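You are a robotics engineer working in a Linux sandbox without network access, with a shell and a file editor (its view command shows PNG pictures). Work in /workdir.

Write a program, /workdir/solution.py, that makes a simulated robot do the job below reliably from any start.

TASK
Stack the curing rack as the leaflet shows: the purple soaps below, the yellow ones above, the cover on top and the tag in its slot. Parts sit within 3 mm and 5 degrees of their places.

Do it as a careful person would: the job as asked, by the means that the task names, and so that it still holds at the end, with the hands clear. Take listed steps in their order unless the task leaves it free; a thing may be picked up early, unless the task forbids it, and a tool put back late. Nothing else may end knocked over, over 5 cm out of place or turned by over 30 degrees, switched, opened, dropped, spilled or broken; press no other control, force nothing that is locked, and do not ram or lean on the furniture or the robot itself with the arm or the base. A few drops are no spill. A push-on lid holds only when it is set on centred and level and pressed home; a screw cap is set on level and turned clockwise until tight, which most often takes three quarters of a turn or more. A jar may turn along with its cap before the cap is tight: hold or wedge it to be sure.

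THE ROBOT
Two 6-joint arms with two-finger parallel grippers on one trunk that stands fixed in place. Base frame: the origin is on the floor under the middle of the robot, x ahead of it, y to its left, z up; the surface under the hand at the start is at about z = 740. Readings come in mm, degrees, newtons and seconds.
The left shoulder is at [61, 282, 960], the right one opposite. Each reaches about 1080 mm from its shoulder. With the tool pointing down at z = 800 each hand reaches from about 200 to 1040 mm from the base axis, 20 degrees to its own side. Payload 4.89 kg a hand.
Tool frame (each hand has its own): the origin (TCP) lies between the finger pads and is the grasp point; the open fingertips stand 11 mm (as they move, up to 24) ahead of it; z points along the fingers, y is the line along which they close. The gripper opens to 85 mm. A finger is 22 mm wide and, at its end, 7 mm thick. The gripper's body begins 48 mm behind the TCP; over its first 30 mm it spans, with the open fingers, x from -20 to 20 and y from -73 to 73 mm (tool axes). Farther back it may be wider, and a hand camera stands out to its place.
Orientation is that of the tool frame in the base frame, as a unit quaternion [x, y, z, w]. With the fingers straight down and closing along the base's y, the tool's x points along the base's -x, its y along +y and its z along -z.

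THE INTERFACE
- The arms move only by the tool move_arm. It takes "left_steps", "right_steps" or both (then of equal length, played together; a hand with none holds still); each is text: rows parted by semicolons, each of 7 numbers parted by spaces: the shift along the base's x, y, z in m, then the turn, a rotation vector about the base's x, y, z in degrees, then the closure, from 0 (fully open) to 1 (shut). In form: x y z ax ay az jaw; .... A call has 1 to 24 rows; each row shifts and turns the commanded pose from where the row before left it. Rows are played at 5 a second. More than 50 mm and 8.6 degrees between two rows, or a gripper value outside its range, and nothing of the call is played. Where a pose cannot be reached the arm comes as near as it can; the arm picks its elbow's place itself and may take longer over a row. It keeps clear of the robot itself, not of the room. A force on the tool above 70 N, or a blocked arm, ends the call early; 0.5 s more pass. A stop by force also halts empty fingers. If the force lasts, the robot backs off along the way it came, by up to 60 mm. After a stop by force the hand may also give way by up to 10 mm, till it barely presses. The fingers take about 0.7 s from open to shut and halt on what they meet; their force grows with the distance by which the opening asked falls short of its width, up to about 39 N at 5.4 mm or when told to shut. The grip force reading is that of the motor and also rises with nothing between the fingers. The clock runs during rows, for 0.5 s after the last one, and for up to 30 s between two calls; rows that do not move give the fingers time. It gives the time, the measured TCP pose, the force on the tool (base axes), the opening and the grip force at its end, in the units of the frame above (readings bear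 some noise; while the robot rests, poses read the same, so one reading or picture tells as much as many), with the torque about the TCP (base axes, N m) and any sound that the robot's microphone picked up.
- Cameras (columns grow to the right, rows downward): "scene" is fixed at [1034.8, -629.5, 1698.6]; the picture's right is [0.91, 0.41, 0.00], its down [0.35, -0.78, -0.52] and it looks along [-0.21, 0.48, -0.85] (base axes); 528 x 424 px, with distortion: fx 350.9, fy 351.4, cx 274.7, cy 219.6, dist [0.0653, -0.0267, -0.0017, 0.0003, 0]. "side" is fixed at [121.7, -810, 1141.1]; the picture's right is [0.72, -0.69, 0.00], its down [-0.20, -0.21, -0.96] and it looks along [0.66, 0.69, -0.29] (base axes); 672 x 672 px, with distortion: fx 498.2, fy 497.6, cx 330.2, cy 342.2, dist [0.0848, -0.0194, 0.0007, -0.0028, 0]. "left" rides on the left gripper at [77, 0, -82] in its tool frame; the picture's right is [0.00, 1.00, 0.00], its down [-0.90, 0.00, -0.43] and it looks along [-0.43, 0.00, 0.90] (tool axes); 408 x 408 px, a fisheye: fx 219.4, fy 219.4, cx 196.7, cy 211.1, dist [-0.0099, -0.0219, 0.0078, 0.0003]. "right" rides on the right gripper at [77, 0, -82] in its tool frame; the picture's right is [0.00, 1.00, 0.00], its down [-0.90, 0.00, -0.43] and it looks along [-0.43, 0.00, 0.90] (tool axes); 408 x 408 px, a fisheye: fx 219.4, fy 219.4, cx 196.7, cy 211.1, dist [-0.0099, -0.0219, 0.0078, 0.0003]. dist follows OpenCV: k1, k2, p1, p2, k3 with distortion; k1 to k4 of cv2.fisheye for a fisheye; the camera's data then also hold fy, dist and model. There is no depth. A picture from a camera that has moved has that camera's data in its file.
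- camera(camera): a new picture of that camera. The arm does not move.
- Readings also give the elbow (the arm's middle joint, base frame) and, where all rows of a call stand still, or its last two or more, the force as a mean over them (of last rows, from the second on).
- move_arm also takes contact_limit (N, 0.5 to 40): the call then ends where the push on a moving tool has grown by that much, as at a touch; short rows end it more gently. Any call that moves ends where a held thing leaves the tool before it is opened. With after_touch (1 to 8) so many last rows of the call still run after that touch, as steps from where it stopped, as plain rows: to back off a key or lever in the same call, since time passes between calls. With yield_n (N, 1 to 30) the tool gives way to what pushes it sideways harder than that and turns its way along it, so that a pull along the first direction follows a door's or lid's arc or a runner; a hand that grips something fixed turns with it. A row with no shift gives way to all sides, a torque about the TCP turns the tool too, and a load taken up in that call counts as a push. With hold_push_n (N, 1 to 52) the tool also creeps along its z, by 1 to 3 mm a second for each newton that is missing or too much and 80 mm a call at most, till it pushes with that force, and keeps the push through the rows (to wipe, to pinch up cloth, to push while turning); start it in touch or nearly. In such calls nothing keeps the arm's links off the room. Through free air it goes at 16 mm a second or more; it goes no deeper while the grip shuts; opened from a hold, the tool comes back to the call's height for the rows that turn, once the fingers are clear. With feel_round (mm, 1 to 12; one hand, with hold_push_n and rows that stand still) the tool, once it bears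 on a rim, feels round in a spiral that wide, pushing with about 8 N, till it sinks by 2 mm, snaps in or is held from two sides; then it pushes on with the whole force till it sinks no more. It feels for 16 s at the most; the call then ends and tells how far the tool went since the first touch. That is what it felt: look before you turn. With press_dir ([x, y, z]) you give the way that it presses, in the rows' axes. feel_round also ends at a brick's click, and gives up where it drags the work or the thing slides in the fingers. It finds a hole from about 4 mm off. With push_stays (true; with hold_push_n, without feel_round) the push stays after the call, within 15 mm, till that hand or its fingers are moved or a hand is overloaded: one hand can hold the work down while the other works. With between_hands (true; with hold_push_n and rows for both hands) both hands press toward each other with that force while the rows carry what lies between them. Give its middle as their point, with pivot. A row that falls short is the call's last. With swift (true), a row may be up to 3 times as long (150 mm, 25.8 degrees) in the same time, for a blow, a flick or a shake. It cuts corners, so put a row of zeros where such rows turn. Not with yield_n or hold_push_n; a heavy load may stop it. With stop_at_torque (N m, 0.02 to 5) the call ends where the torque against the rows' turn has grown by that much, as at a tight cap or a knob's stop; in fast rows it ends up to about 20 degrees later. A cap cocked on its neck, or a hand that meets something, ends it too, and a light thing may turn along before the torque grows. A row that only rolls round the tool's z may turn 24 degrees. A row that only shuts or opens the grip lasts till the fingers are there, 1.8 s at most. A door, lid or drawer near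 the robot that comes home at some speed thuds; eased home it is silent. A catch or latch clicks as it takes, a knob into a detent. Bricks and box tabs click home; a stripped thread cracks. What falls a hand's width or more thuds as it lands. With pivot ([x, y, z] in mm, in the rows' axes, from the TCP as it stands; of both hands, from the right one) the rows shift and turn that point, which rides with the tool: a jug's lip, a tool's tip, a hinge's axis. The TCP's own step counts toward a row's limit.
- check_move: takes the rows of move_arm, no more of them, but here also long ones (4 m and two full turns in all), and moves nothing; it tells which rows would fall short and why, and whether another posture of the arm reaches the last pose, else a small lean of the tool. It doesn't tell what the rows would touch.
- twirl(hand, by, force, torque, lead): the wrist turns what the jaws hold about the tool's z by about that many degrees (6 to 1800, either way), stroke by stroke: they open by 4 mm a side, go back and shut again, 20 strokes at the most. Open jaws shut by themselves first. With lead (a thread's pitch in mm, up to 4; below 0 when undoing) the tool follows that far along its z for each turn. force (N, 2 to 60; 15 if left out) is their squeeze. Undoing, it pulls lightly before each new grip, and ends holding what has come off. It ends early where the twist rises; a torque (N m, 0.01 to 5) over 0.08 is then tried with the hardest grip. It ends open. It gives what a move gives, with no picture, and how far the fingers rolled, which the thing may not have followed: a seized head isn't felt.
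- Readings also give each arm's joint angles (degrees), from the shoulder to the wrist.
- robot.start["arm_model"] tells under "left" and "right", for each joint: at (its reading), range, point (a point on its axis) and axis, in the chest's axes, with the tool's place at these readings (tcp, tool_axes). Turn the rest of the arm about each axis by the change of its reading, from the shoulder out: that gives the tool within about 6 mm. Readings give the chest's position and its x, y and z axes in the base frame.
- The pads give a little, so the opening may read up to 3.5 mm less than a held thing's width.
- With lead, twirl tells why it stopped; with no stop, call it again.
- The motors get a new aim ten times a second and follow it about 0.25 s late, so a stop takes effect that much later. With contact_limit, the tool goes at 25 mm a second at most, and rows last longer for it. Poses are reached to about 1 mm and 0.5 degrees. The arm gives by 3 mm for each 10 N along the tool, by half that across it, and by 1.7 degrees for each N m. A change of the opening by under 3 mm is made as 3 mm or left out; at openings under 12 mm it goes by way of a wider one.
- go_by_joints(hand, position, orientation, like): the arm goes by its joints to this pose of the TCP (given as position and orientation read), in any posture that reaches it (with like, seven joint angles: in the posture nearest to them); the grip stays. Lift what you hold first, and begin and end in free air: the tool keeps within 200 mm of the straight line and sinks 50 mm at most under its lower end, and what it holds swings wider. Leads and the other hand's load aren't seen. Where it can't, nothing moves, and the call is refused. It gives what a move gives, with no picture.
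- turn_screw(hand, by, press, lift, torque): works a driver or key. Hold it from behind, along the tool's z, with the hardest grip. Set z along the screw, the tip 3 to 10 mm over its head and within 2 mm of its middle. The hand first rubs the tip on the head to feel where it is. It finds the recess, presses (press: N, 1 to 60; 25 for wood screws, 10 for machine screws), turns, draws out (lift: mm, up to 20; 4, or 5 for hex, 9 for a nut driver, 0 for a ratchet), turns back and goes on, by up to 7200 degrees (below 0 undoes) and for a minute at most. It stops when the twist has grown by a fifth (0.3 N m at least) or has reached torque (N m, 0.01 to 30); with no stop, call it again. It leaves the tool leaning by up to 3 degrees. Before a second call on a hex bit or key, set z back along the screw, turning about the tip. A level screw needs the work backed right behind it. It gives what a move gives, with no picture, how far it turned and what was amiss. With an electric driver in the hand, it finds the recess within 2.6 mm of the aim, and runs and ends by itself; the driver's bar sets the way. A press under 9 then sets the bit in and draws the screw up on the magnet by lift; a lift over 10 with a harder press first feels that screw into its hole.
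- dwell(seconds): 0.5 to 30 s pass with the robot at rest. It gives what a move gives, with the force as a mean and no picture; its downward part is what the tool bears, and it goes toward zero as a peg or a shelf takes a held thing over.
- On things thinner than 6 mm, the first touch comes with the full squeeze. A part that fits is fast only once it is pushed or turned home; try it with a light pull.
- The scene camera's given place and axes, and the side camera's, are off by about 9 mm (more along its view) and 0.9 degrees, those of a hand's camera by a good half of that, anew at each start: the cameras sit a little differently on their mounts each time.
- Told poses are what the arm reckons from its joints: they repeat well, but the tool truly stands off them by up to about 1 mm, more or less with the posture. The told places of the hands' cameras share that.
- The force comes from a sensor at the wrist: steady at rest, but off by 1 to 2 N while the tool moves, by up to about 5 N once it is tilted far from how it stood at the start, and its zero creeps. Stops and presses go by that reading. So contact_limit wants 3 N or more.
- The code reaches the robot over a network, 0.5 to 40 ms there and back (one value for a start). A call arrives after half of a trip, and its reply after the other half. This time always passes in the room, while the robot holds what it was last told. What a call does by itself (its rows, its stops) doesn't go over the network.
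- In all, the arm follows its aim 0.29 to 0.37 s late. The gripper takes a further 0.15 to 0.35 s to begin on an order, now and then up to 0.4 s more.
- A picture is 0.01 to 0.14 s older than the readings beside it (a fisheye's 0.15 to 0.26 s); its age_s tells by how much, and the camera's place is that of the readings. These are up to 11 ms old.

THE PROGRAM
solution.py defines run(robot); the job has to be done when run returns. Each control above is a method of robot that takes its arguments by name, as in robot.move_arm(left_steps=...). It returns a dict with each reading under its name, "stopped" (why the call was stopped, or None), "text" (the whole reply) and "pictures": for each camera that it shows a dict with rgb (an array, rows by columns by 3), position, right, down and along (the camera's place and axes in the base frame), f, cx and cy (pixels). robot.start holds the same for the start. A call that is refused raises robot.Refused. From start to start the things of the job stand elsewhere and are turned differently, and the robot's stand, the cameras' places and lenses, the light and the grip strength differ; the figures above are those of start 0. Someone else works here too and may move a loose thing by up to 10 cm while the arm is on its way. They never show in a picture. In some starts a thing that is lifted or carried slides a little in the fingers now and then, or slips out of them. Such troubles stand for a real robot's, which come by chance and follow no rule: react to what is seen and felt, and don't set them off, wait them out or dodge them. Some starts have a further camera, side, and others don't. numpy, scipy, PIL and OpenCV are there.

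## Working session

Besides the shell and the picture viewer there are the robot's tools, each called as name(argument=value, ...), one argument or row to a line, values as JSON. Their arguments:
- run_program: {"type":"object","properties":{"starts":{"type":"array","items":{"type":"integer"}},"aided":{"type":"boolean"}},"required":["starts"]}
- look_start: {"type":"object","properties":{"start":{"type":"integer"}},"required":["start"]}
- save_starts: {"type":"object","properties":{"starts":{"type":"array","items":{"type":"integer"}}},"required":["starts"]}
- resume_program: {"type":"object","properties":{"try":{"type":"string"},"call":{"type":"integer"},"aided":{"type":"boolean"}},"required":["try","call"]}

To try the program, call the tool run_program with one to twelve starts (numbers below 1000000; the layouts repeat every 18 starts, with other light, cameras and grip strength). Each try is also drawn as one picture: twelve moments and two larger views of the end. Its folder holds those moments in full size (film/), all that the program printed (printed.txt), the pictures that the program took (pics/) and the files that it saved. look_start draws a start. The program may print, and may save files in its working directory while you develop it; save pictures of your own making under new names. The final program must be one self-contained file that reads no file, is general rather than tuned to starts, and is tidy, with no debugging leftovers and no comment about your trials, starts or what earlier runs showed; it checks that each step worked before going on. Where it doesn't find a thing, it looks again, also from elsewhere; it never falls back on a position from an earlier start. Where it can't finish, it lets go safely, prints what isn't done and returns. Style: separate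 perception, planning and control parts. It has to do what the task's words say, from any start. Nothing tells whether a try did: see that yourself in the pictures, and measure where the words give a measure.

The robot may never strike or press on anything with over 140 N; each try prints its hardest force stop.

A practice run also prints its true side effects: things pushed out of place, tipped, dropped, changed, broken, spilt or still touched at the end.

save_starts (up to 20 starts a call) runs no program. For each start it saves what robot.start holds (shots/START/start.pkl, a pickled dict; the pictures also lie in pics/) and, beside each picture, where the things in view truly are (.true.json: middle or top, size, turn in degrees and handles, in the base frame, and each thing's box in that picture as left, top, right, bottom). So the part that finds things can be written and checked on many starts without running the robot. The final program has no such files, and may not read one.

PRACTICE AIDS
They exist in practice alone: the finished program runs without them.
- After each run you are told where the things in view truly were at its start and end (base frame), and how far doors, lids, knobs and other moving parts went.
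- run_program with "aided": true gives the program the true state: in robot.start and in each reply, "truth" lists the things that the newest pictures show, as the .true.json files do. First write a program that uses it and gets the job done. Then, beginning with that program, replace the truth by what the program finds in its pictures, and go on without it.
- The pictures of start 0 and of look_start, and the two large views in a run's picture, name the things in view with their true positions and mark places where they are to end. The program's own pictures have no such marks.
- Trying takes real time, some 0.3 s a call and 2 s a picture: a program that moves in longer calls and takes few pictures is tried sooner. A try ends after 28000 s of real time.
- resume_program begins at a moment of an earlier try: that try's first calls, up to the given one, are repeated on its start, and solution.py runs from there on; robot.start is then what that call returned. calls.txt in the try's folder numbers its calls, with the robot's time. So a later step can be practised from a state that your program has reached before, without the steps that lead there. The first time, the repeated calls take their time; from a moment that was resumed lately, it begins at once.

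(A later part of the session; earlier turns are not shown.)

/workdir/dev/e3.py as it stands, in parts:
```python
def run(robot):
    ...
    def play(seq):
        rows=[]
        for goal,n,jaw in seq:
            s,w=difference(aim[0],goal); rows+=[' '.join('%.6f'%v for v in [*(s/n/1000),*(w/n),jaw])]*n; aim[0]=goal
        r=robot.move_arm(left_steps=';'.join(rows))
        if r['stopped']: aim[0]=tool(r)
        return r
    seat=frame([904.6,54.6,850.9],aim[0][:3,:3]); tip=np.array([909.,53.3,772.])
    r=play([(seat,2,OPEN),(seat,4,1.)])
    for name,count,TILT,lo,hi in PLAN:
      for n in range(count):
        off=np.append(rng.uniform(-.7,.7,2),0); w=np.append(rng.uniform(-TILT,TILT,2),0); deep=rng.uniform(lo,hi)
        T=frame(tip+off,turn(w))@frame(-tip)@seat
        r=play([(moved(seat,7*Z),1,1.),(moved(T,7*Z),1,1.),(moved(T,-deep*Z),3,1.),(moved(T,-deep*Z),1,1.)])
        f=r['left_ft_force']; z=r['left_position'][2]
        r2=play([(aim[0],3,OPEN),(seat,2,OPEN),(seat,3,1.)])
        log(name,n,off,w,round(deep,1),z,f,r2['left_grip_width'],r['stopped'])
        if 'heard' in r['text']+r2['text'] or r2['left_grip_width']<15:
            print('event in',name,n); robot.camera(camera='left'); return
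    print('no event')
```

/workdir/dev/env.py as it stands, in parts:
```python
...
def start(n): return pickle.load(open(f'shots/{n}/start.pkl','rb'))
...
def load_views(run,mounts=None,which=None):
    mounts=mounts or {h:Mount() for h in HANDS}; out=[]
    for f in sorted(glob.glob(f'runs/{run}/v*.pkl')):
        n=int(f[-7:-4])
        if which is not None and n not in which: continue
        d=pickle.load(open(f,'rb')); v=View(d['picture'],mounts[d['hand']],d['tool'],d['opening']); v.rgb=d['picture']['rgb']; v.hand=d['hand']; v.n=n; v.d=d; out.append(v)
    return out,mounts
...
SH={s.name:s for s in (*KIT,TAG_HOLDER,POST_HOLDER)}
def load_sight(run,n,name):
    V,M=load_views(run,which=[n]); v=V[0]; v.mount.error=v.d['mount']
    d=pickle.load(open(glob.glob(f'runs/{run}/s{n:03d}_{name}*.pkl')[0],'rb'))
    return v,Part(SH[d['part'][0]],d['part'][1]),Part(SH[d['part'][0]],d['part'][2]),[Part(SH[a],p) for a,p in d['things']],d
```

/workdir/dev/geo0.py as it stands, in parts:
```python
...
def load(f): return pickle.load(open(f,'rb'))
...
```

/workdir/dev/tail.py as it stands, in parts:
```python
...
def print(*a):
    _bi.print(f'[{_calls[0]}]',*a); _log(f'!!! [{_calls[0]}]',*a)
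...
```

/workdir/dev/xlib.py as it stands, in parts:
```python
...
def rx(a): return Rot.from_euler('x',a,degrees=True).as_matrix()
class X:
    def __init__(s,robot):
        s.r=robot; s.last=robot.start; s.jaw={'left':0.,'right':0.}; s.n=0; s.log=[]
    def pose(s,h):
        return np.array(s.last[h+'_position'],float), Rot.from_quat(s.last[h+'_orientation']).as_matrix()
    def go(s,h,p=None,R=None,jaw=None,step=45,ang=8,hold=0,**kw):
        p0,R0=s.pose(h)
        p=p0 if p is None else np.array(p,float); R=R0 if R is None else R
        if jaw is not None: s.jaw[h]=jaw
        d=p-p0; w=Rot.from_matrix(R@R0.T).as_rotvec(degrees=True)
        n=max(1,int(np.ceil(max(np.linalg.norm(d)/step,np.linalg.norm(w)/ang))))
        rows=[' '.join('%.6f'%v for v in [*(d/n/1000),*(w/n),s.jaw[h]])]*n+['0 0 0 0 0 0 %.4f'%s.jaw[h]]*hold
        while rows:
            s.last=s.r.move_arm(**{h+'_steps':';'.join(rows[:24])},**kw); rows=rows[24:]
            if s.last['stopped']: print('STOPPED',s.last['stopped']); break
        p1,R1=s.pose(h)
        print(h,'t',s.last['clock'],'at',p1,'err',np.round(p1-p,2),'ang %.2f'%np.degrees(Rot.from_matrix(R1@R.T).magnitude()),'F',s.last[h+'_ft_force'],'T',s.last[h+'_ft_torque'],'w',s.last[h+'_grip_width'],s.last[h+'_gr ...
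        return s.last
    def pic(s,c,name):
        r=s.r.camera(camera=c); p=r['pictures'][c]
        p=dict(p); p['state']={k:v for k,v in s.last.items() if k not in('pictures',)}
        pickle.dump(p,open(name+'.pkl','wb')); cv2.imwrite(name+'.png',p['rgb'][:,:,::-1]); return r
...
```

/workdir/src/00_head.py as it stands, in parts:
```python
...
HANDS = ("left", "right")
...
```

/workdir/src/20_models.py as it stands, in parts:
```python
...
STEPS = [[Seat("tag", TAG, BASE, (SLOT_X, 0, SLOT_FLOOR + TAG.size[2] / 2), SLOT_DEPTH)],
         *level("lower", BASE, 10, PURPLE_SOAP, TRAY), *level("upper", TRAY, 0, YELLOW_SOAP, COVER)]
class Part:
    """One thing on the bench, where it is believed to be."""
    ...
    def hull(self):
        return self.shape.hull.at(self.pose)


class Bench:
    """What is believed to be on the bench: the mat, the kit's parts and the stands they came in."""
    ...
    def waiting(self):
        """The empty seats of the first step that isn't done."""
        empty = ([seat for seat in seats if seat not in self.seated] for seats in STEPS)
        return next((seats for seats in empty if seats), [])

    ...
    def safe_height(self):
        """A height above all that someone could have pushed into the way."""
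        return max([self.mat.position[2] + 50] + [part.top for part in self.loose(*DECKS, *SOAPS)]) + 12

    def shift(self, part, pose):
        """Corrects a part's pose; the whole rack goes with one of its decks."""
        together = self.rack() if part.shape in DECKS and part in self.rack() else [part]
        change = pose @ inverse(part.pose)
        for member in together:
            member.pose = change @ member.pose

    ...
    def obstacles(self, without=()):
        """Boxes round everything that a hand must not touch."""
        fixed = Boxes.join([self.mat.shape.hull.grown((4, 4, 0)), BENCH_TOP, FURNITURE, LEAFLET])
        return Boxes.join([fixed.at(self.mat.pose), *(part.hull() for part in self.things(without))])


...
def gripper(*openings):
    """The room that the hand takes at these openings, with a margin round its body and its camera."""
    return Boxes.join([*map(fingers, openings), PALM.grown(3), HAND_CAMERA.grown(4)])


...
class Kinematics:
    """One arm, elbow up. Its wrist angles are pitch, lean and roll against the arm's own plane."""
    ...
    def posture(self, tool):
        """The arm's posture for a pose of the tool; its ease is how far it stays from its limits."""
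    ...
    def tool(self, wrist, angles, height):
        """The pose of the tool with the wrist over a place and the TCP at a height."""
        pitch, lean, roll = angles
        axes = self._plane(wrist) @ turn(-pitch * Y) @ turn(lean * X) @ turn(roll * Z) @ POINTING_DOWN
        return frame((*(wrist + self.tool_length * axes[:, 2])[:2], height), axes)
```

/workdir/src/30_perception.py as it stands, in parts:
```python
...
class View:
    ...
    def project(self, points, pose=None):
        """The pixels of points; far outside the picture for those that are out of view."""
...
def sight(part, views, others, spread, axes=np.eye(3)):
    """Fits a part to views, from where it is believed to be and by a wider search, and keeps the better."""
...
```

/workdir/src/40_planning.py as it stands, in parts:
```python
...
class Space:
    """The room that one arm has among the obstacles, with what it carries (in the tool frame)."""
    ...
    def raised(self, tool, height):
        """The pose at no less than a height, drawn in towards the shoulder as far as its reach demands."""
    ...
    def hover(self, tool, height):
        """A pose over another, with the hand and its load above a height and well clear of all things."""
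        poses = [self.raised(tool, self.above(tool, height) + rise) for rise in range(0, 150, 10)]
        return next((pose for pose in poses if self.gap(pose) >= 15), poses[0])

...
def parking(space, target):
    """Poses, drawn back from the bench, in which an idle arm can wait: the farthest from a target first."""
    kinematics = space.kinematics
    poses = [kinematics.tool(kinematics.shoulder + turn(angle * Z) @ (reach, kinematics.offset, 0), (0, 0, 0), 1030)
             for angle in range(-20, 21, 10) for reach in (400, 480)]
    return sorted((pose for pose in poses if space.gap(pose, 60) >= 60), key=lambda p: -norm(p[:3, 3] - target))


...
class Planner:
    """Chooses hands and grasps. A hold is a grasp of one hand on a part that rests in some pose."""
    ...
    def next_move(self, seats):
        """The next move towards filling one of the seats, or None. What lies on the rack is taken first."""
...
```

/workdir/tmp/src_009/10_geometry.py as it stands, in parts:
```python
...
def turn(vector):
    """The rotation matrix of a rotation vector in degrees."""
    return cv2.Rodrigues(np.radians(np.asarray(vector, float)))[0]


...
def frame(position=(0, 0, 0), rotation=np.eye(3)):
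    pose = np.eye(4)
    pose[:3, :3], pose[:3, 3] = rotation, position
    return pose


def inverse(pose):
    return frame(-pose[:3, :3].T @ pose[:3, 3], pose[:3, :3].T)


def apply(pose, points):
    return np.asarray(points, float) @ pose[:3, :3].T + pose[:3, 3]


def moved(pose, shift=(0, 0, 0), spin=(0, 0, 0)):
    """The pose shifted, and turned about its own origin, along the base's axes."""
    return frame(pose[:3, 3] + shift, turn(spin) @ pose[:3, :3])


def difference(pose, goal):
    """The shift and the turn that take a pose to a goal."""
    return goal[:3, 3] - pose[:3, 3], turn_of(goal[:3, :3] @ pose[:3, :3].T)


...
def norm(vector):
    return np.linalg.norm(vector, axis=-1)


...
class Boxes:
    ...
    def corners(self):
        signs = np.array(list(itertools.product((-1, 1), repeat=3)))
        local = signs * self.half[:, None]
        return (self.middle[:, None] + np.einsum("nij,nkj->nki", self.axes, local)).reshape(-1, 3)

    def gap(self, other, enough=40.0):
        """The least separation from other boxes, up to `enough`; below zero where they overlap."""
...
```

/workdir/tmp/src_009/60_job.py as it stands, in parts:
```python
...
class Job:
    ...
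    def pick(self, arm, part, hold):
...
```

resume_program(
  try="010_start21",
  call=262,
)

```text
start 21: the program ran to its end; ended at 690 s after 32 calls; force stops 0; side effects: none; picture: runs/017_start21/film.png
truly, at the start (base frame, mm): curing rack base middle [854.0, -65.0, 766.0], turned -90.0 degrees; fresh lavender soap middle [794.0, 105.0, 762.0], turned 180.0 degrees; rack post middle [730.0, 30.0, 795.0], turned -90.0 degrees; fresh lavender soap middle [818.0, 175.0, 778.0], turned -92.0 degrees; rack post middle [730.0, 85.0, 795.0], turned -90.0 degrees; fresh lavender soap middle [818.0, 235.0, 778.0], turned -89.0 degrees; rack post middle [730.0, 140.0, 795.0], turned -90.0 degrees; fresh lavender soap middle [833.0, 373.0, 761.0], turned 90.0 degrees; rack post middle [730.0, 195.0, 795.0], turned -90.0 degrees; fresh lemongrass soap middle [818.0, -245.0, 778.0], turned -87.0 degrees; rack post middle [730.0, -160.0, 795.0], turned -90.0 degrees; fresh lemongrass soap middle [691.0, -427.0, 762.0], turned -178.0 degrees; rack post middle [730.0, -215.0, 795.0], turned -90.0 degrees; fresh lemongrass soap middle [830.0, -330.0, 762.0], turned 180.0 degrees; rack post middle [730.0, -270.0, 795.0], turned -90.0 degrees; fresh lemongrass soap middle [834.0, -460.0, 762.0], turned -91.0 degrees
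truly, at the end (base frame, mm): curing rack base middle [852.0, -64.0, 766.0], turned -91.0 degrees; fresh lavender soap middle [854.0, -89.0, 800.0], turned 89.0 degrees; rack post middle [811.0, 51.0, 821.0], turned -82.0 degrees; fresh lavender soap middle [854.0, 7.0, 800.0], turned -92.0 degrees; rack post middle [1160.0, 294.0, 750.0], turned -53.0 degrees; fresh lavender soap middle [853.0, -41.0, 800.0], turned -91.0 degrees; rack post middle [730.0, 140.0, 795.0], turned -90.0 degrees; fresh lavender soap middle [851.0, -136.0, 800.0], turned 88.0 degrees; rack post middle [730.0, 195.0, 795.0], turned -90.0 degrees; fresh lemongrass soap middle [818.0, -245.0, 778.0], turned -87.0 degrees; rack post middle [837.0, -161.0, 827.0], turned 148.0 degrees; fresh lemongrass soap middle [691.0, -427.0, 762.0], turned -178.0 degrees; rack post middle [963.0, 80.0, 759.0], turned -58.0 degrees; fresh lemongrass soap middle [830.0, -330.0, 762.0], turned 180.0 degrees; rack post middle [730.0, -270.0, 795.0], turned -90.0 degrees; fresh lemongrass soap middle [834.0, -460.0, 762.0], turned -91.0 degrees
left t 621.0 at [904.6  54.6 850.2] err [0.2 0.5 1.1] ang 0.24 F [0.9, 0.1, 2.1] T [-0.1, -0.39, -0.01] w 19.5 37.1 []
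left t 623.0 at [904.1  54.9 849.1] err [-0.5  0.3 -1.1] ang 0.17 F [-1.0, 0.1, 0.4] T [-0.03, -0.09, -0.02] w 28.5 0.2 []
event in tilt 11
```

```bash
cd /workdir; tail -8 runs/017*/log.txt
```

```text
tilt 4 [ 0.35 -0.31  0.  ] [-0.07  2.12  0.  ] 2.9 851.5 [-3.8, 0.8, 6.6] 20.0 None
tilt 5 [0.31 0.06 0.  ] [-0.98 -1.49  0.  ] 2.9 851.0 [-3.0, 0.7, 5.8] 20.0 None
tilt 6 [ 0.02 -0.54  0.  ] [0.54 1.22 0.  ] 2.0 851.3 [-2.6, 0.8, 3.8] 20.0 None
tilt 7 [ 0.58 -0.64  0.  ] [ 0.13 -0.18  0.  ] 0.7 851.8 [-2.1, 0.4, 3.4] 20.0 None
tilt 8 [0.2  0.49 0.  ] [ 0.41 -1.06  0.  ] 2.6 851.5 [-2.9, 1.1, 5.0] 19.5 None
tilt 9 [0.01 0.02 0.  ] [ 1.11 -1.55  0.  ] 2.5 850.9 [-2.9, 0.6, 4.0] 19.5 None
tilt 10 [0.26 0.4  0.  ] [-1.36  1.33  0.  ] 1.0 851.5 [-3.1, 0.4, 4.6] 19.5 None
tilt 11 [-0.59  0.5   0.  ] [1.59 1.66 0.  ] 1.7 851.2 [-2.2, 0.9, 4.2] 0.0 None
```

```bash
cd /workdir
python3 - <<'EOF'
s=open('/workdir/dev/e3.py').read()
s=s.replace("r2=play([(aim[0],3,OPEN),(seat,2,OPEN),(seat,3,1.)])","J=lambda w:(85.3-w)/85.6\n        slow=[(aim[0],2,J(w)) for w in (15,18.2,21.4)] if name=='slow' else []\n        r2=play(slow+[(aim[0],3,OPEN),(seat,2,OPEN),(seat,3,1.)])")
open('/workdir/dev/e3.py','w').write(s)
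EOF
(cat src/00* src/10*; sed 's/^class X:/class X_:/' dev/xlib.py; echo "SEED=2; PLAN=[('small',60,0.7,.5,3),('slow',50,2.2,.5,3),('drop',30,0,-3,-0.5)]"; cat dev/e3.py) > solution.py
```

```text
(no output)
```

resume_program(
  try="010_start21",
  call=262,
)

```text
start 21: the program ran to its end; ended at 1162 s after 192 calls; force stops 0; side effects: wj rack post13 on the floor; wj rack post01 is still touched; picture: runs/018_start21/film.png
truly, at the start (base frame, mm): curing rack base middle [854.0, -65.0, 766.0], turned -90.0 degrees; fresh lavender soap middle [794.0, 105.0, 762.0], turned 180.0 degrees; rack post middle [730.0, 30.0, 795.0], turned -90.0 degrees; fresh lavender soap middle [818.0, 175.0, 778.0], turned -92.0 degrees; rack post middle [730.0, 85.0, 795.0], turned -90.0 degrees; fresh lavender soap middle [818.0, 235.0, 778.0], turned -89.0 degrees; rack post middle [730.0, 140.0, 795.0], turned -90.0 degrees; fresh lavender soap middle [833.0, 373.0, 761.0], turned 90.0 degrees; rack post middle [730.0, 195.0, 795.0], turned -90.0 degrees; fresh lemongrass soap middle [818.0, -245.0, 778.0], turned -87.0 degrees; rack post middle [730.0, -160.0, 795.0], turned -90.0 degrees; fresh lemongrass soap middle [691.0, -427.0, 762.0], turned -178.0 degrees; rack post middle [730.0, -215.0, 795.0], turned -90.0 degrees; fresh lemongrass soap middle [830.0, -330.0, 762.0], turned 180.0 degrees; rack post middle [730.0, -270.0, 795.0], turned -90.0 degrees; fresh lemongrass soap middle [834.0, -460.0, 762.0], turned -91.0 degrees
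truly, at the end (base frame, mm): curing rack base middle [853.0, -66.0, 766.0], turned -92.0 degrees; fresh lavender soap middle [855.0, -90.0, 800.0], turned 88.0 degrees; rack post middle [827.0, 114.0, 759.0], turned 109.0 degrees; fresh lavender soap middle [858.0, 6.0, 800.0], turned -92.0 degrees; rack post middle [912.0, 51.0, 818.0], turned -67.0 degrees; fresh lavender soap middle [856.0, -42.0, 800.0], turned -92.0 degrees; rack post middle [730.0, 140.0, 795.0], turned -90.0 degrees; fresh lavender soap middle [852.0, -138.0, 800.0], turned 88.0 degrees; rack post middle [730.0, 195.0, 795.0], turned -90.0 degrees; fresh lemongrass soap middle [818.0, -245.0, 778.0], turned -87.0 degrees; rack post middle [761.0, -377.0, 759.0], turned 121.0 degrees; fresh lemongrass soap middle [687.0, -427.0, 762.0], turned -180.0 degrees; rack post middle [1100.0, -92.0, 750.0], turned -174.0 degrees; fresh lemongrass soap middle [830.0, -330.0, 762.0], turned -158.0 degrees; rack post middle [730.0, -270.0, 795.0], turned -90.0 degrees; fresh lemongrass soap middle [834.0, -460.0, 762.0], turned -91.0 degrees
left t 621.0 at [904.6  54.6 850.2] err [0.2 0.5 1.1] ang 0.24 F [0.9, -0.1, 1.7] T [-0.07, -0.4, -0.01] w 19.5 37.1 []
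left t 623.0 at [904.1  54.9 849.1] err [-0.5  0.3 -1.1] ang 0.17 F [-1.1, 0.1, 0.5] T [-0.04, -0.11, -0.02] w 28.5 0.2 []
event in slow 31
```

```bash
cd /workdir; tail -4 runs/018*/log.txt
```

```text
slow 28 [-0.63  0.2   0.  ] [-2.09 -1.82  0.  ] 1.5 850.3 [-2.4, 1.1, 2.9] 19.5 None
slow 29 [-0.53 -0.07  0.  ] [ 1.54 -1.43  0.  ] 2.5 850.4 [-3.2, 2.0, 4.7] 19.5 None
slow 30 [ 0.7  -0.65  0.  ] [-0.34  0.91  0.  ] 2.3 849.8 [-3.0, 1.9, 4.1] 19.5 None
slow 31 [-0.31  0.43  0.  ] [-0.57 -1.32  0.  ] 1.8 850.6 [-2.8, 1.5, 3.9] 20.0 None
```

```bash
cd /workdir
python3 - <<'EOF'
def sub(path, old, new, count=1):
    s=open(path).read(); assert s.count(old)>=1,(path,old); open(path,'w').write(s.replace(old,new,count))
sub('src/20_models.py','change = pose @ inverse(part.pose)','change = frame(pose[:3, 3], turn(difference(part.pose, pose)[1])) @ frame(-part.position)')
EOF
cat >> dev/env.py <<'EOF'
def load_bench(path):
    d=pickle.load(open(path,'rb')); b=Bench(d['mat']); seats={s.name:s for ss in STEPS for s in ss}
    def clean(p): return frame(p[:3,3],Rotation.from_matrix(p[:3,:3]).as_matrix())
    for name,pose,seat in d['parts']:
        p=Part(SH[name],clean(pose)); b.parts.append(p)
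        if seat: b.seated[seats[seat]]=p
    b.stands=[Part(SH[a],p) for a,p in d['stands']]; return b
def kin(n):
    s=start(n%18); chest=frame(s['chest position'],np.array(s['chest axes']).T)
    return {h:Kinematics(s['arm_model'][h],chest) for h in HANDS}
def views_of(run,a,b):
    V,M=load_views(run,which=range(a,b+1))
    for v in V: v.mount.error=v.d['mount']
    return V
EOF
grep -A8 "^move" runs/010_start19/log.txt | grep -E "^move|v[0-9]+ (post|purple|tray)" | cut -c1-110 | awk '/^move/{k=0;print $2,$4;next}{k++; if(k>2)print}' | head -48; sed -n '/^move \[92/,/!!!/p' runs/010_start11/log.txt; ls runs/010_start11/p*.pkl
```

```text
[61] tag
[80] purple
     v31 purple soap: e0.82 c0.89 n122 [-1.26  0.04 -0.12] [-0.02  0.17  0.02]
     v32 purple soap: e0.76 c0.87 n123 [-0.02  0.18 -0.14] [ 0.02 -0.47  0.09]
[102] purple
     v36 purple soap: e0.82 c0.95 n99 [-0.39  0.07 -0.01] [ 0.06  0.08 -0.07]
     v37 purple soap: e0.80 c0.95 n99 [0.04 0.15 0.23] [ 0.06 -0.17 -0.04]
     v38 purple soap: e0.97 c0.91 n102 [ 0.13  0.55 -0.3 ] [-0.18  0.09  0.1 ]
[124] purple
     v41 purple soap: e0.81 c0.85 n103 [ 0.75  0.02 -0.  ] [-0.04 -0.12  0.06]
[143] purple
     v44 purple soap: e0.83 c0.84 n122 [ 0.24  0.12 -0.46] [ 0.05 -0.28 -0.02]
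     v45 purple soap: e0.88 c0.86 n124 [ 0.17  0.17 -0.23] [ 0.09 -0.26  0.05]
[165] purple
     v49 purple soap: e0.85 c0.90 n165 [ 0.28  0.05 -0.19] [ 0.03  1.15 -0.03]
[180] purple
     v52 purple soap: e0.63 c0.82 n115 [ 1.84 -0.01  0.57] [ 0.   -0.24 -0.03]
     v52 purple soap: e0.62 c0.82 n113 [ 1.89 -0.01  0.64] [-0.    0.07 -0.01]
     v52 purple soap: e0.49 c0.82 n154 [-0.11 -0.01  0.43] [-0.    0.45 -0.  ]
     v53 purple soap: e0.71 c0.85 n154 [ 0.32 -0.01  0.65] [ 0.   -0.55 -0.01]
[205] post
     v57 post: e0.48 c0.90 n92 [1.36 0.01 0.58] [-0.01 -0.27  0.  ]
     v57 post: e0.60 c0.91 n92 [1.26 0.05 1.5 ] [ 0.02 -0.63 -0.  ]
     v57 post: e0.59 c0.91 n92 [0.02 0.04 0.01] [ 0.03 -0.06  0.  ]
     v58 post: e0.71 c0.90 n93 [0.11 0.09 0.06] [0.01 0.07 0.  ]
[226] post
     v62 post: e0.50 c0.85 n86 [-0.09 -0.06 -0.09] [0.   0.11 0.  ]
     v62 post: e0.51 c0.85 n86 [ 0.6  -0.05 -1.14] [-0.01 -0.3  -0.  ]
     v62 post: e0.50 c0.84 n86 [-0.02 -0.04 -0.06] [-0.02  0.03 -0.  ]
     v63 post: e0.40 c0.96 n85 [-0.29 -0.1  -0.19] [0.03 0.22 0.  ]
     v63 post: e0.39 c0.96 n85 [ 0.48 -0.08 -1.3 ] [ 0.03 -0.23  0.  ]
[246] post
     v67 post: e0.32 c0.88 n101 [ 0.33 -0.06  0.08] [ 0.01  0.01 -0.  ]
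     v67 post: e0.33 c0.87 n102 [ 0.88 -0.07 -0.63] [ 0.01 -0.06 -0.  ]
     v67 post: e0.42 c0.87 n102 [ 0.01 -0.09  0.  ] [ 0.01 -0.12 -0.  ]
     v68 post: e0.58 c0.90 n103 [ 0.05 -0.09  0.08] [-0.05 -0.07  0.01]
     v68 post: e0.73 c0.91 n101 [-0.76 -0.17  1.35] [-0.07  0.46  0.02]
[267] post
     v72 post: e0.78 c0.87 n102 [-0.39  0.19 -0.22] [-0.03  0.14  0.01]
     v73 post: e0.85 c0.86 n102 [-0.06  0.02  0.04] [ 0.08  0.11 -0.02]
     v74 post: e0.91 c0.98 n138 [ 0.48 -0.01 -0.57] [-0.09 -0.03 -0.  ]
[290] tray
move [92] t240 purple soap [706. 393. 762.] purple soap 4 left 80.0 [ 0.61 -0.35 -0.71] [-0.   -0.71 -0.71] cpu1
!!! [94] Trouble: the left arm has no free way.
runs/010_start11/p024.pkl
runs/010_start11/p030.pkl
runs/010_start11/p044.pkl
runs/010_start11/p056.pkl
runs/010_start11/p070.pkl
runs/010_start11/p082.pkl
runs/010_start11/p096.pkl
```

```bash
cd /workdir; cat > dev/inhand.py <<'EOF'
exec(open('dev/env.py').read())
import re
def cases(runs):
    """(run,n,view,nominal part,others) for every in-hand view"""
    out=[]
    for run in runs:
        lines=open(f'runs/{run}/log.txt').read().split('\n'); blocks=[]
        for l in lines:
            if l.startswith('move'): blocks.append([])
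            elif l.startswith('!!!'): blocks.append([])
            elif blocks and l.startswith('     v'): blocks[-1].append(l)
        for b in blocks:
            if not b: continue
            name=b[0].split(':')[0].split(None,1)[1]; per={}
            for l in b:
                if l.split(':')[0].split(None,1)[1]==name: per.setdefault(int(l.split()[0][1:]),[]).append(l)
            grip=None
            for n,ls in sorted(per.items()):
                v,p0,p1,oth,d=load_sight(run,n,name.split()[0])
                if np.allclose(d['axes'],np.eye(3)): continue
                if grip is None:
                    pose=p0.pose
                    if len(ls)==3:
                        a,b_=[np.array(x.split(),float) for x in re.findall(r'\[([^\]]*)\]',ls[1])]
                        pose=moved(pose,-d['axes']@a,-d['axes']@b_)
                    grip=inverse(v.tool)@pose
                out.append((run,n,v,Part(p0.shape,v.tool@grip),[o for o in oth if norm(o.position-p0.position)>8 or o.shape is not p0.shape]))
    return out
def px(v,a,b):
    pts=a.shape.hull.corners(); return norm(v.project(apply(a.pose,pts))-v.project(apply(b,pts))).max()
if __name__=='__main__':
    for run,n,v,p,oth in cases(['010_start4','010_start19','010_start21']):
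        ax=v.tool[:3,:3]
        pose,share,cnt=fit(p,[v],oth,(0.6,1.0,0.6,0.4,0.3,0.4),ax,False); d=difference(p.pose,pose)
        far=sight(p,[v],oth,(5,1.0,5,0.4,6,0.4),ax); e=difference(p.pose,far.pose)
        print(run[9:],n,p.shape.name[:4],cnt,f'{share:.2f}',(ax.T@d[0]).round(1),f'| {far.edges:.2f}',(ax.T@e[0]).round(1),round((ax.T@e[1])[1],1),'px',round(px(v,Part(p.shape,pose),far.pose),1))
EOF
python3 dev/inhand.py
cat > dev/t13.py <<'EOF'
exec(open('dev/env.py').read())
b=load_bench('runs/010_start11/p030.pkl'); K=kin(11)
m=Planner(b,K).next_move(b.waiting()); k=K['left']
sp=Space(k,b.obstacles(),gripper(85))
print(m.pick.tool[:3,3],k.posture(m.pick.tool)[:3],sp.gap(m.pick.tool))
h=sp.hover(m.pick.tool,max(m.part.top+45,b.safe_height())); print(h[:3,3],k.posture(h)[:3],sp.gap(h))
for s in parking(sp,b.mat.position)[:1]:
    print(s[:3,3],k.posture(s)[:3],sp.way(s,h,b.safe_height()) is None)
    for rise in range(0,330,60):
        low=min(s[2,3],h[2,3]); c=[s,sp.raised(s,low+rise),sp.raised(h,low+rise),h]
        print(rise,[(round(min([sp.gap(p) for p in sp.leg(a,b_)] or [99]),1),round(min([k.posture(p).ease for p in sp.leg(a,b_)] or [99]))) for a,b_ in zip(c,c[1:])])
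EOF
python3 dev/t13.py; sed -n 88,96p runs/010_start11/calls.txt
```

```text
4 58 purp 126 0.91 [0.2 0.1 0.2] | 0.90 [ 0.2  0.1 -0.1] 1.6 px 3.6
4 59 purp 126 0.83 [ 0.1  0.1 -0. ] | 0.84 [ 0.3  0.2 -0. ] 0.5 px 0.7
4 63 purp 127 0.94 [0.  0.3 0.2] | 0.96 [-0.1  0.3  0.6] 0.2 px 0.6
4 64 purp 126 0.94 [0.1 0.2 0.1] | 0.95 [-0.   0.1  0.5] 0.2 px 0.6
4 68 purp 128 0.92 [0.3 0.1 0.2] | 0.92 [0.4 0.1 0.2] 0.4 px 0.5
4 69 purp 128 0.91 [0.2 0.2 0.1] | 0.91 [ 0.1  0.2 -0.1] 1.6 px 3.4
4 73 purp 163 0.83 [-0.6 -0.1 -0.1] | 0.84 [-0.9  0.   0.1] -0.1 px 0.5
4 76 purp 129 0.88 [-0.3  0.2  0.1] | 0.95 [-0.3  0.1  0.3] -0.5 px 1.1
4 77 purp 128 0.88 [-0.1 -0.1 -0. ] | 0.91 [-0.2 -0.2 -0.1] 0.5 px 1.1
4 81 post 88 0.82 [-0.   0.   0.1] | 0.80 [-1.  -0.1  1.5] 0.3 px 0.8
4 82 post 87 0.70 [-0.  -0.1  0.1] | 0.72 [-0.8 -0.2  1.2] 0.2 px 0.6
4 86 post 86 0.62 [-0.1  0.2 -0.1] | 0.75 [-0.7  0.3  0.6] 0.1 px 0.5
4 87 post 86 0.81 [0.1 0.2 0.1] | 0.78 [-0.1  0.2  0.6] 0.4 px 0.5
4 91 post 86 0.93 [-0.1  0.1 -0.1] | 0.92 [-0.6  0.   0.5] 0.2 px 0.3
4 92 post 87 0.91 [0. 0. 0.] | 0.87 [-0.1  0.   0.4] 0.3 px 0.3
4 96 post 91 0.62 [-0.1  0.5  0. ] | 0.70 [-1.4  0.2  1.8] 0.1 px 1.1
4 97 post 92 0.52 [-0.1  0.4 -0. ] | 0.66 [-1.5  0.1  1.9] 0.2 px 1.1
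4 101 tray 558 0.78 [-0.1  0.4 -0.2] | 0.78 [-0.2  0.3 -0.4] -0.1 px 0.4
4 102 tray 558 0.82 [-0.1  0.4 -0.2] | 0.81 [-0.3  0.3 -0.7] -0.0 px 0.6
4 106 yell 123 0.80 [ 0.   0.4 -0. ] | 0.86 [0.2 0.5 0.1] -0.7 px 2.1
4 107 yell 123 0.80 [-0.1  0.  -0.2] | 0.85 [ 0.1  0.1 -0.1] -0.8 px 2.3
4 111 yell 140 0.75 [-0.2 -0.5 -0.4] | 0.83 [-0.2 -0.5 -0.7] 0.6 px 1.2
4 112 yell 79 0.54 [-0.2 -0.  -0.3] | 0.61 [ 0.1 -0.  -1.7] 10.3 px 10.9
4 113 yell 79 0.75 [-0.1 -0.  -0.2] | 0.72 [ 0.2 -0.  -0.6] -0.5 px 0.7
4 114 yell 79 0.91 [-0.2 -0.1 -0.4] | 0.78 [ 0.2 -0.  -0.7] -0.5 px 0.8
4 115 yell 148 0.51 [0.  0.  0.1] | 0.77 [-2.  -0.1  1.4] -0.0 px 2.7
19 31 purp 122 0.69 [-0.1  0.1 -0.1] | 0.92 [-1.3  0.1 -0.5] 0.9 px 5.7
19 32 purp 123 0.68 [0.  0.5 0. ] | 0.87 [-1.   0.5 -0.3] -0.8 px 2.1
19 36 purp 99 0.85 [-0.3  0.1 -0.1] | 0.79 [-0.5  0.1 -0.2] -0.3 px 0.6
19 37 purp 99 0.80 [-0.2  0.4  0.1] | 0.80 [-0.4  0.4  0.1] -0.3 px 0.5
19 41 purp 102 0.81 [0.5 0.1 0.2] | 0.84 [ 0.8  0.2 -0.1] -1.9 px 1.4
19 44 purp 123 0.81 [ 0.   0.4 -0.1] | 0.85 [0.2 0.3 0.2] -1.6 px 4.7
19 45 purp 122 0.79 [ 0.2  0.4 -0.1] | 0.93 [ 0.4  0.5 -0.3] -1.4 px 3.6
19 49 purp 165 0.86 [0.4 0.7 0.1] | 0.90 [0.6 0.4 0.3] -2.1 px 2.7
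19 52 purp 155 0.32 [ 0.2 -0.9  0.3] | 0.92 [ 1.7 -1.   0.9] 0.4 px 2.8
19 53 purp 155 0.35 [ 0.1 -1.   0. ] | 0.92 [ 2.  -1.   1.2] 1.6 px 4.1
19 57 post 89 0.44 [0.  0.2 0. ] | 0.92 [0.7 0.5 2.2] -0.5 px 5.7
19 58 post 90 0.50 [0.1 0.2 0. ] | 0.84 [1.3 0.3 1.6] -0.6 px 5.5
19 62 post 87 0.69 [-0.1 -0.4 -0.1] | 0.81 [-0.8 -0.6  0.8] 0.2 px 0.8
19 63 post 88 0.80 [-0.2 -1.  -0.1] | 0.88 [-1.4 -0.9  0.9] 0.3 px 1.2
19 67 post 104 0.85 [ 0.2 -0.8  0.2] | 0.90 [-0.9 -0.9  2. ] 0.7 px 1.1
19 68 post 102 0.76 [ 0.3 -0.4  0.3] | 0.85 [-1.  -0.6  2.4] 1.0 px 1.3
19 72 post 102 0.84 [-0.3  0.4 -0.2] | 0.89 [-1.3  0.4  1. ] 0.8 px 0.7
19 73 post 102 0.84 [-0.2  0.2 -0.2] | 0.81 [-1.3  0.2  1. ] 1.2 px 0.8
21 31 purp 120 0.93 [ 0.2 -0.4  0. ] | 0.92 [ 0.4 -0.4 -0.1] 0.3 px 0.4
21 32 purp 121 0.92 [ 0.2 -0.7  0.1] | 0.92 [ 0.4 -0.7 -0. ] -0.1 px 0.5
21 36 purp 121 0.82 [-0.1 -0.8 -0.2] | 0.91 [ 0.1 -0.8 -1. ] 0.2 px 1.3
21 37 purp 120 0.68 [ 0.  -0.4 -0.1] | 0.86 [-0.  -0.6 -1.5] 0.6 px 3.9
21 41 purp 157 0.15 [ 0.  -0.2  0. ] | 0.76 [-1.1 -0.4  1.2] 2.8 px 3.4
21 42 purp 157 0.11 [0.  0.1 0. ] | 0.77 [-1.2 -0.1  1.6] 3.0 px 3.4
21 46 purp 152 0.88 [-0.  -0.8 -0.1] | 0.88 [ 0.1 -0.8 -0.3] 0.0 px 0.2
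21 49 purp 154 0.76 [ 0.2 -0.1  0.3] | 0.78 [-0.1  0.1  0.7] 0.3 px 0.6
21 50 purp 85 0.85 [0.4 0.1 0.4] | 0.88 [-0.8 -0.   1.6] -0.3 px 1.6
21 54 post 90 0.87 [-0.1 -0.5 -0.1] | 0.89 [-0.8 -0.5  0.9] 0.8 px 1.0
21 55 post 91 0.85 [-0.  -0.5 -0. ] | 0.87 [-0.2 -0.4  0.4] 0.7 px 0.7
21 59 post 93 0.43 [-0.1 -0.5 -0.1] | 0.61 [-1.  -0.9  1. ] 0.3 px 1.4
21 60 post 93 0.60 [-0.1 -0.7 -0.1] | 0.65 [-0.7 -0.8  0.1] 0.0 px 0.7
21 64 post 101 0.75 [ 0.1 -1.   0.1] | 0.70 [-0.8 -0.9  1.5] 0.7 px 1.0
21 65 post 101 0.78 [ 0.1 -1.1  0.1] | 0.79 [-1.  -1.   2.1] 1.3 px 1.3
21 69 post 102 0.78 [-0.1 -0.6  0. ] | 0.84 [-1.1 -0.5  1.4] 0.7 px 0.7
21 70 post 100 0.72 [-0.  -0.5  0. ] | 0.84 [-1.2 -0.4  1.8] 1.4 px 0.9
[697.75 397.98 771.27] (array([549.53, 483.43, 942.35]), array([ 30.98, -34.43, -43.28]), np.float64(22.693210336683364)) 2.499999999999986
[697.75 397.98 845.52] (array([ 549.53,  483.43, 1016.61]), array([ 30.98, -34.43, -43.28]), np.float64(21.708013486295755)) 4.198262866758569
[ 481.79  430.93 1030.  ] (array([ 481.79,  430.93, 1271.95]), array([-0., -0., -0.]), np.float64(28.762853216961147)) True
0 [(99, 99), (np.float64(4.2), 19), (99, 99)]
60 [(99, 99), (np.float64(4.2), 22), (np.float64(4.2), 22)]
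120 [(99, 99), (np.float64(4.2), 24), (np.float64(4.2), 22)]
180 [(99, 99), (np.float64(4.2), 28), (np.float64(4.2), 22)]
240 [(15.0, 31), (np.float64(4.2), 28), (np.float64(4.2), 22)]
300 [(15.0, 31), (np.float64(4.2), 28), (np.float64(4.2), 22)]
88 221.2 s move_arm
89 225.2 s move_arm
90 227.7 s move_arm
91 230.2 s move_arm
92 230.2 s camera
93 237.2 s move_arm
94 239.9 s move_arm
95 242.7 s move_arm
96 247.6 s move_arm
```

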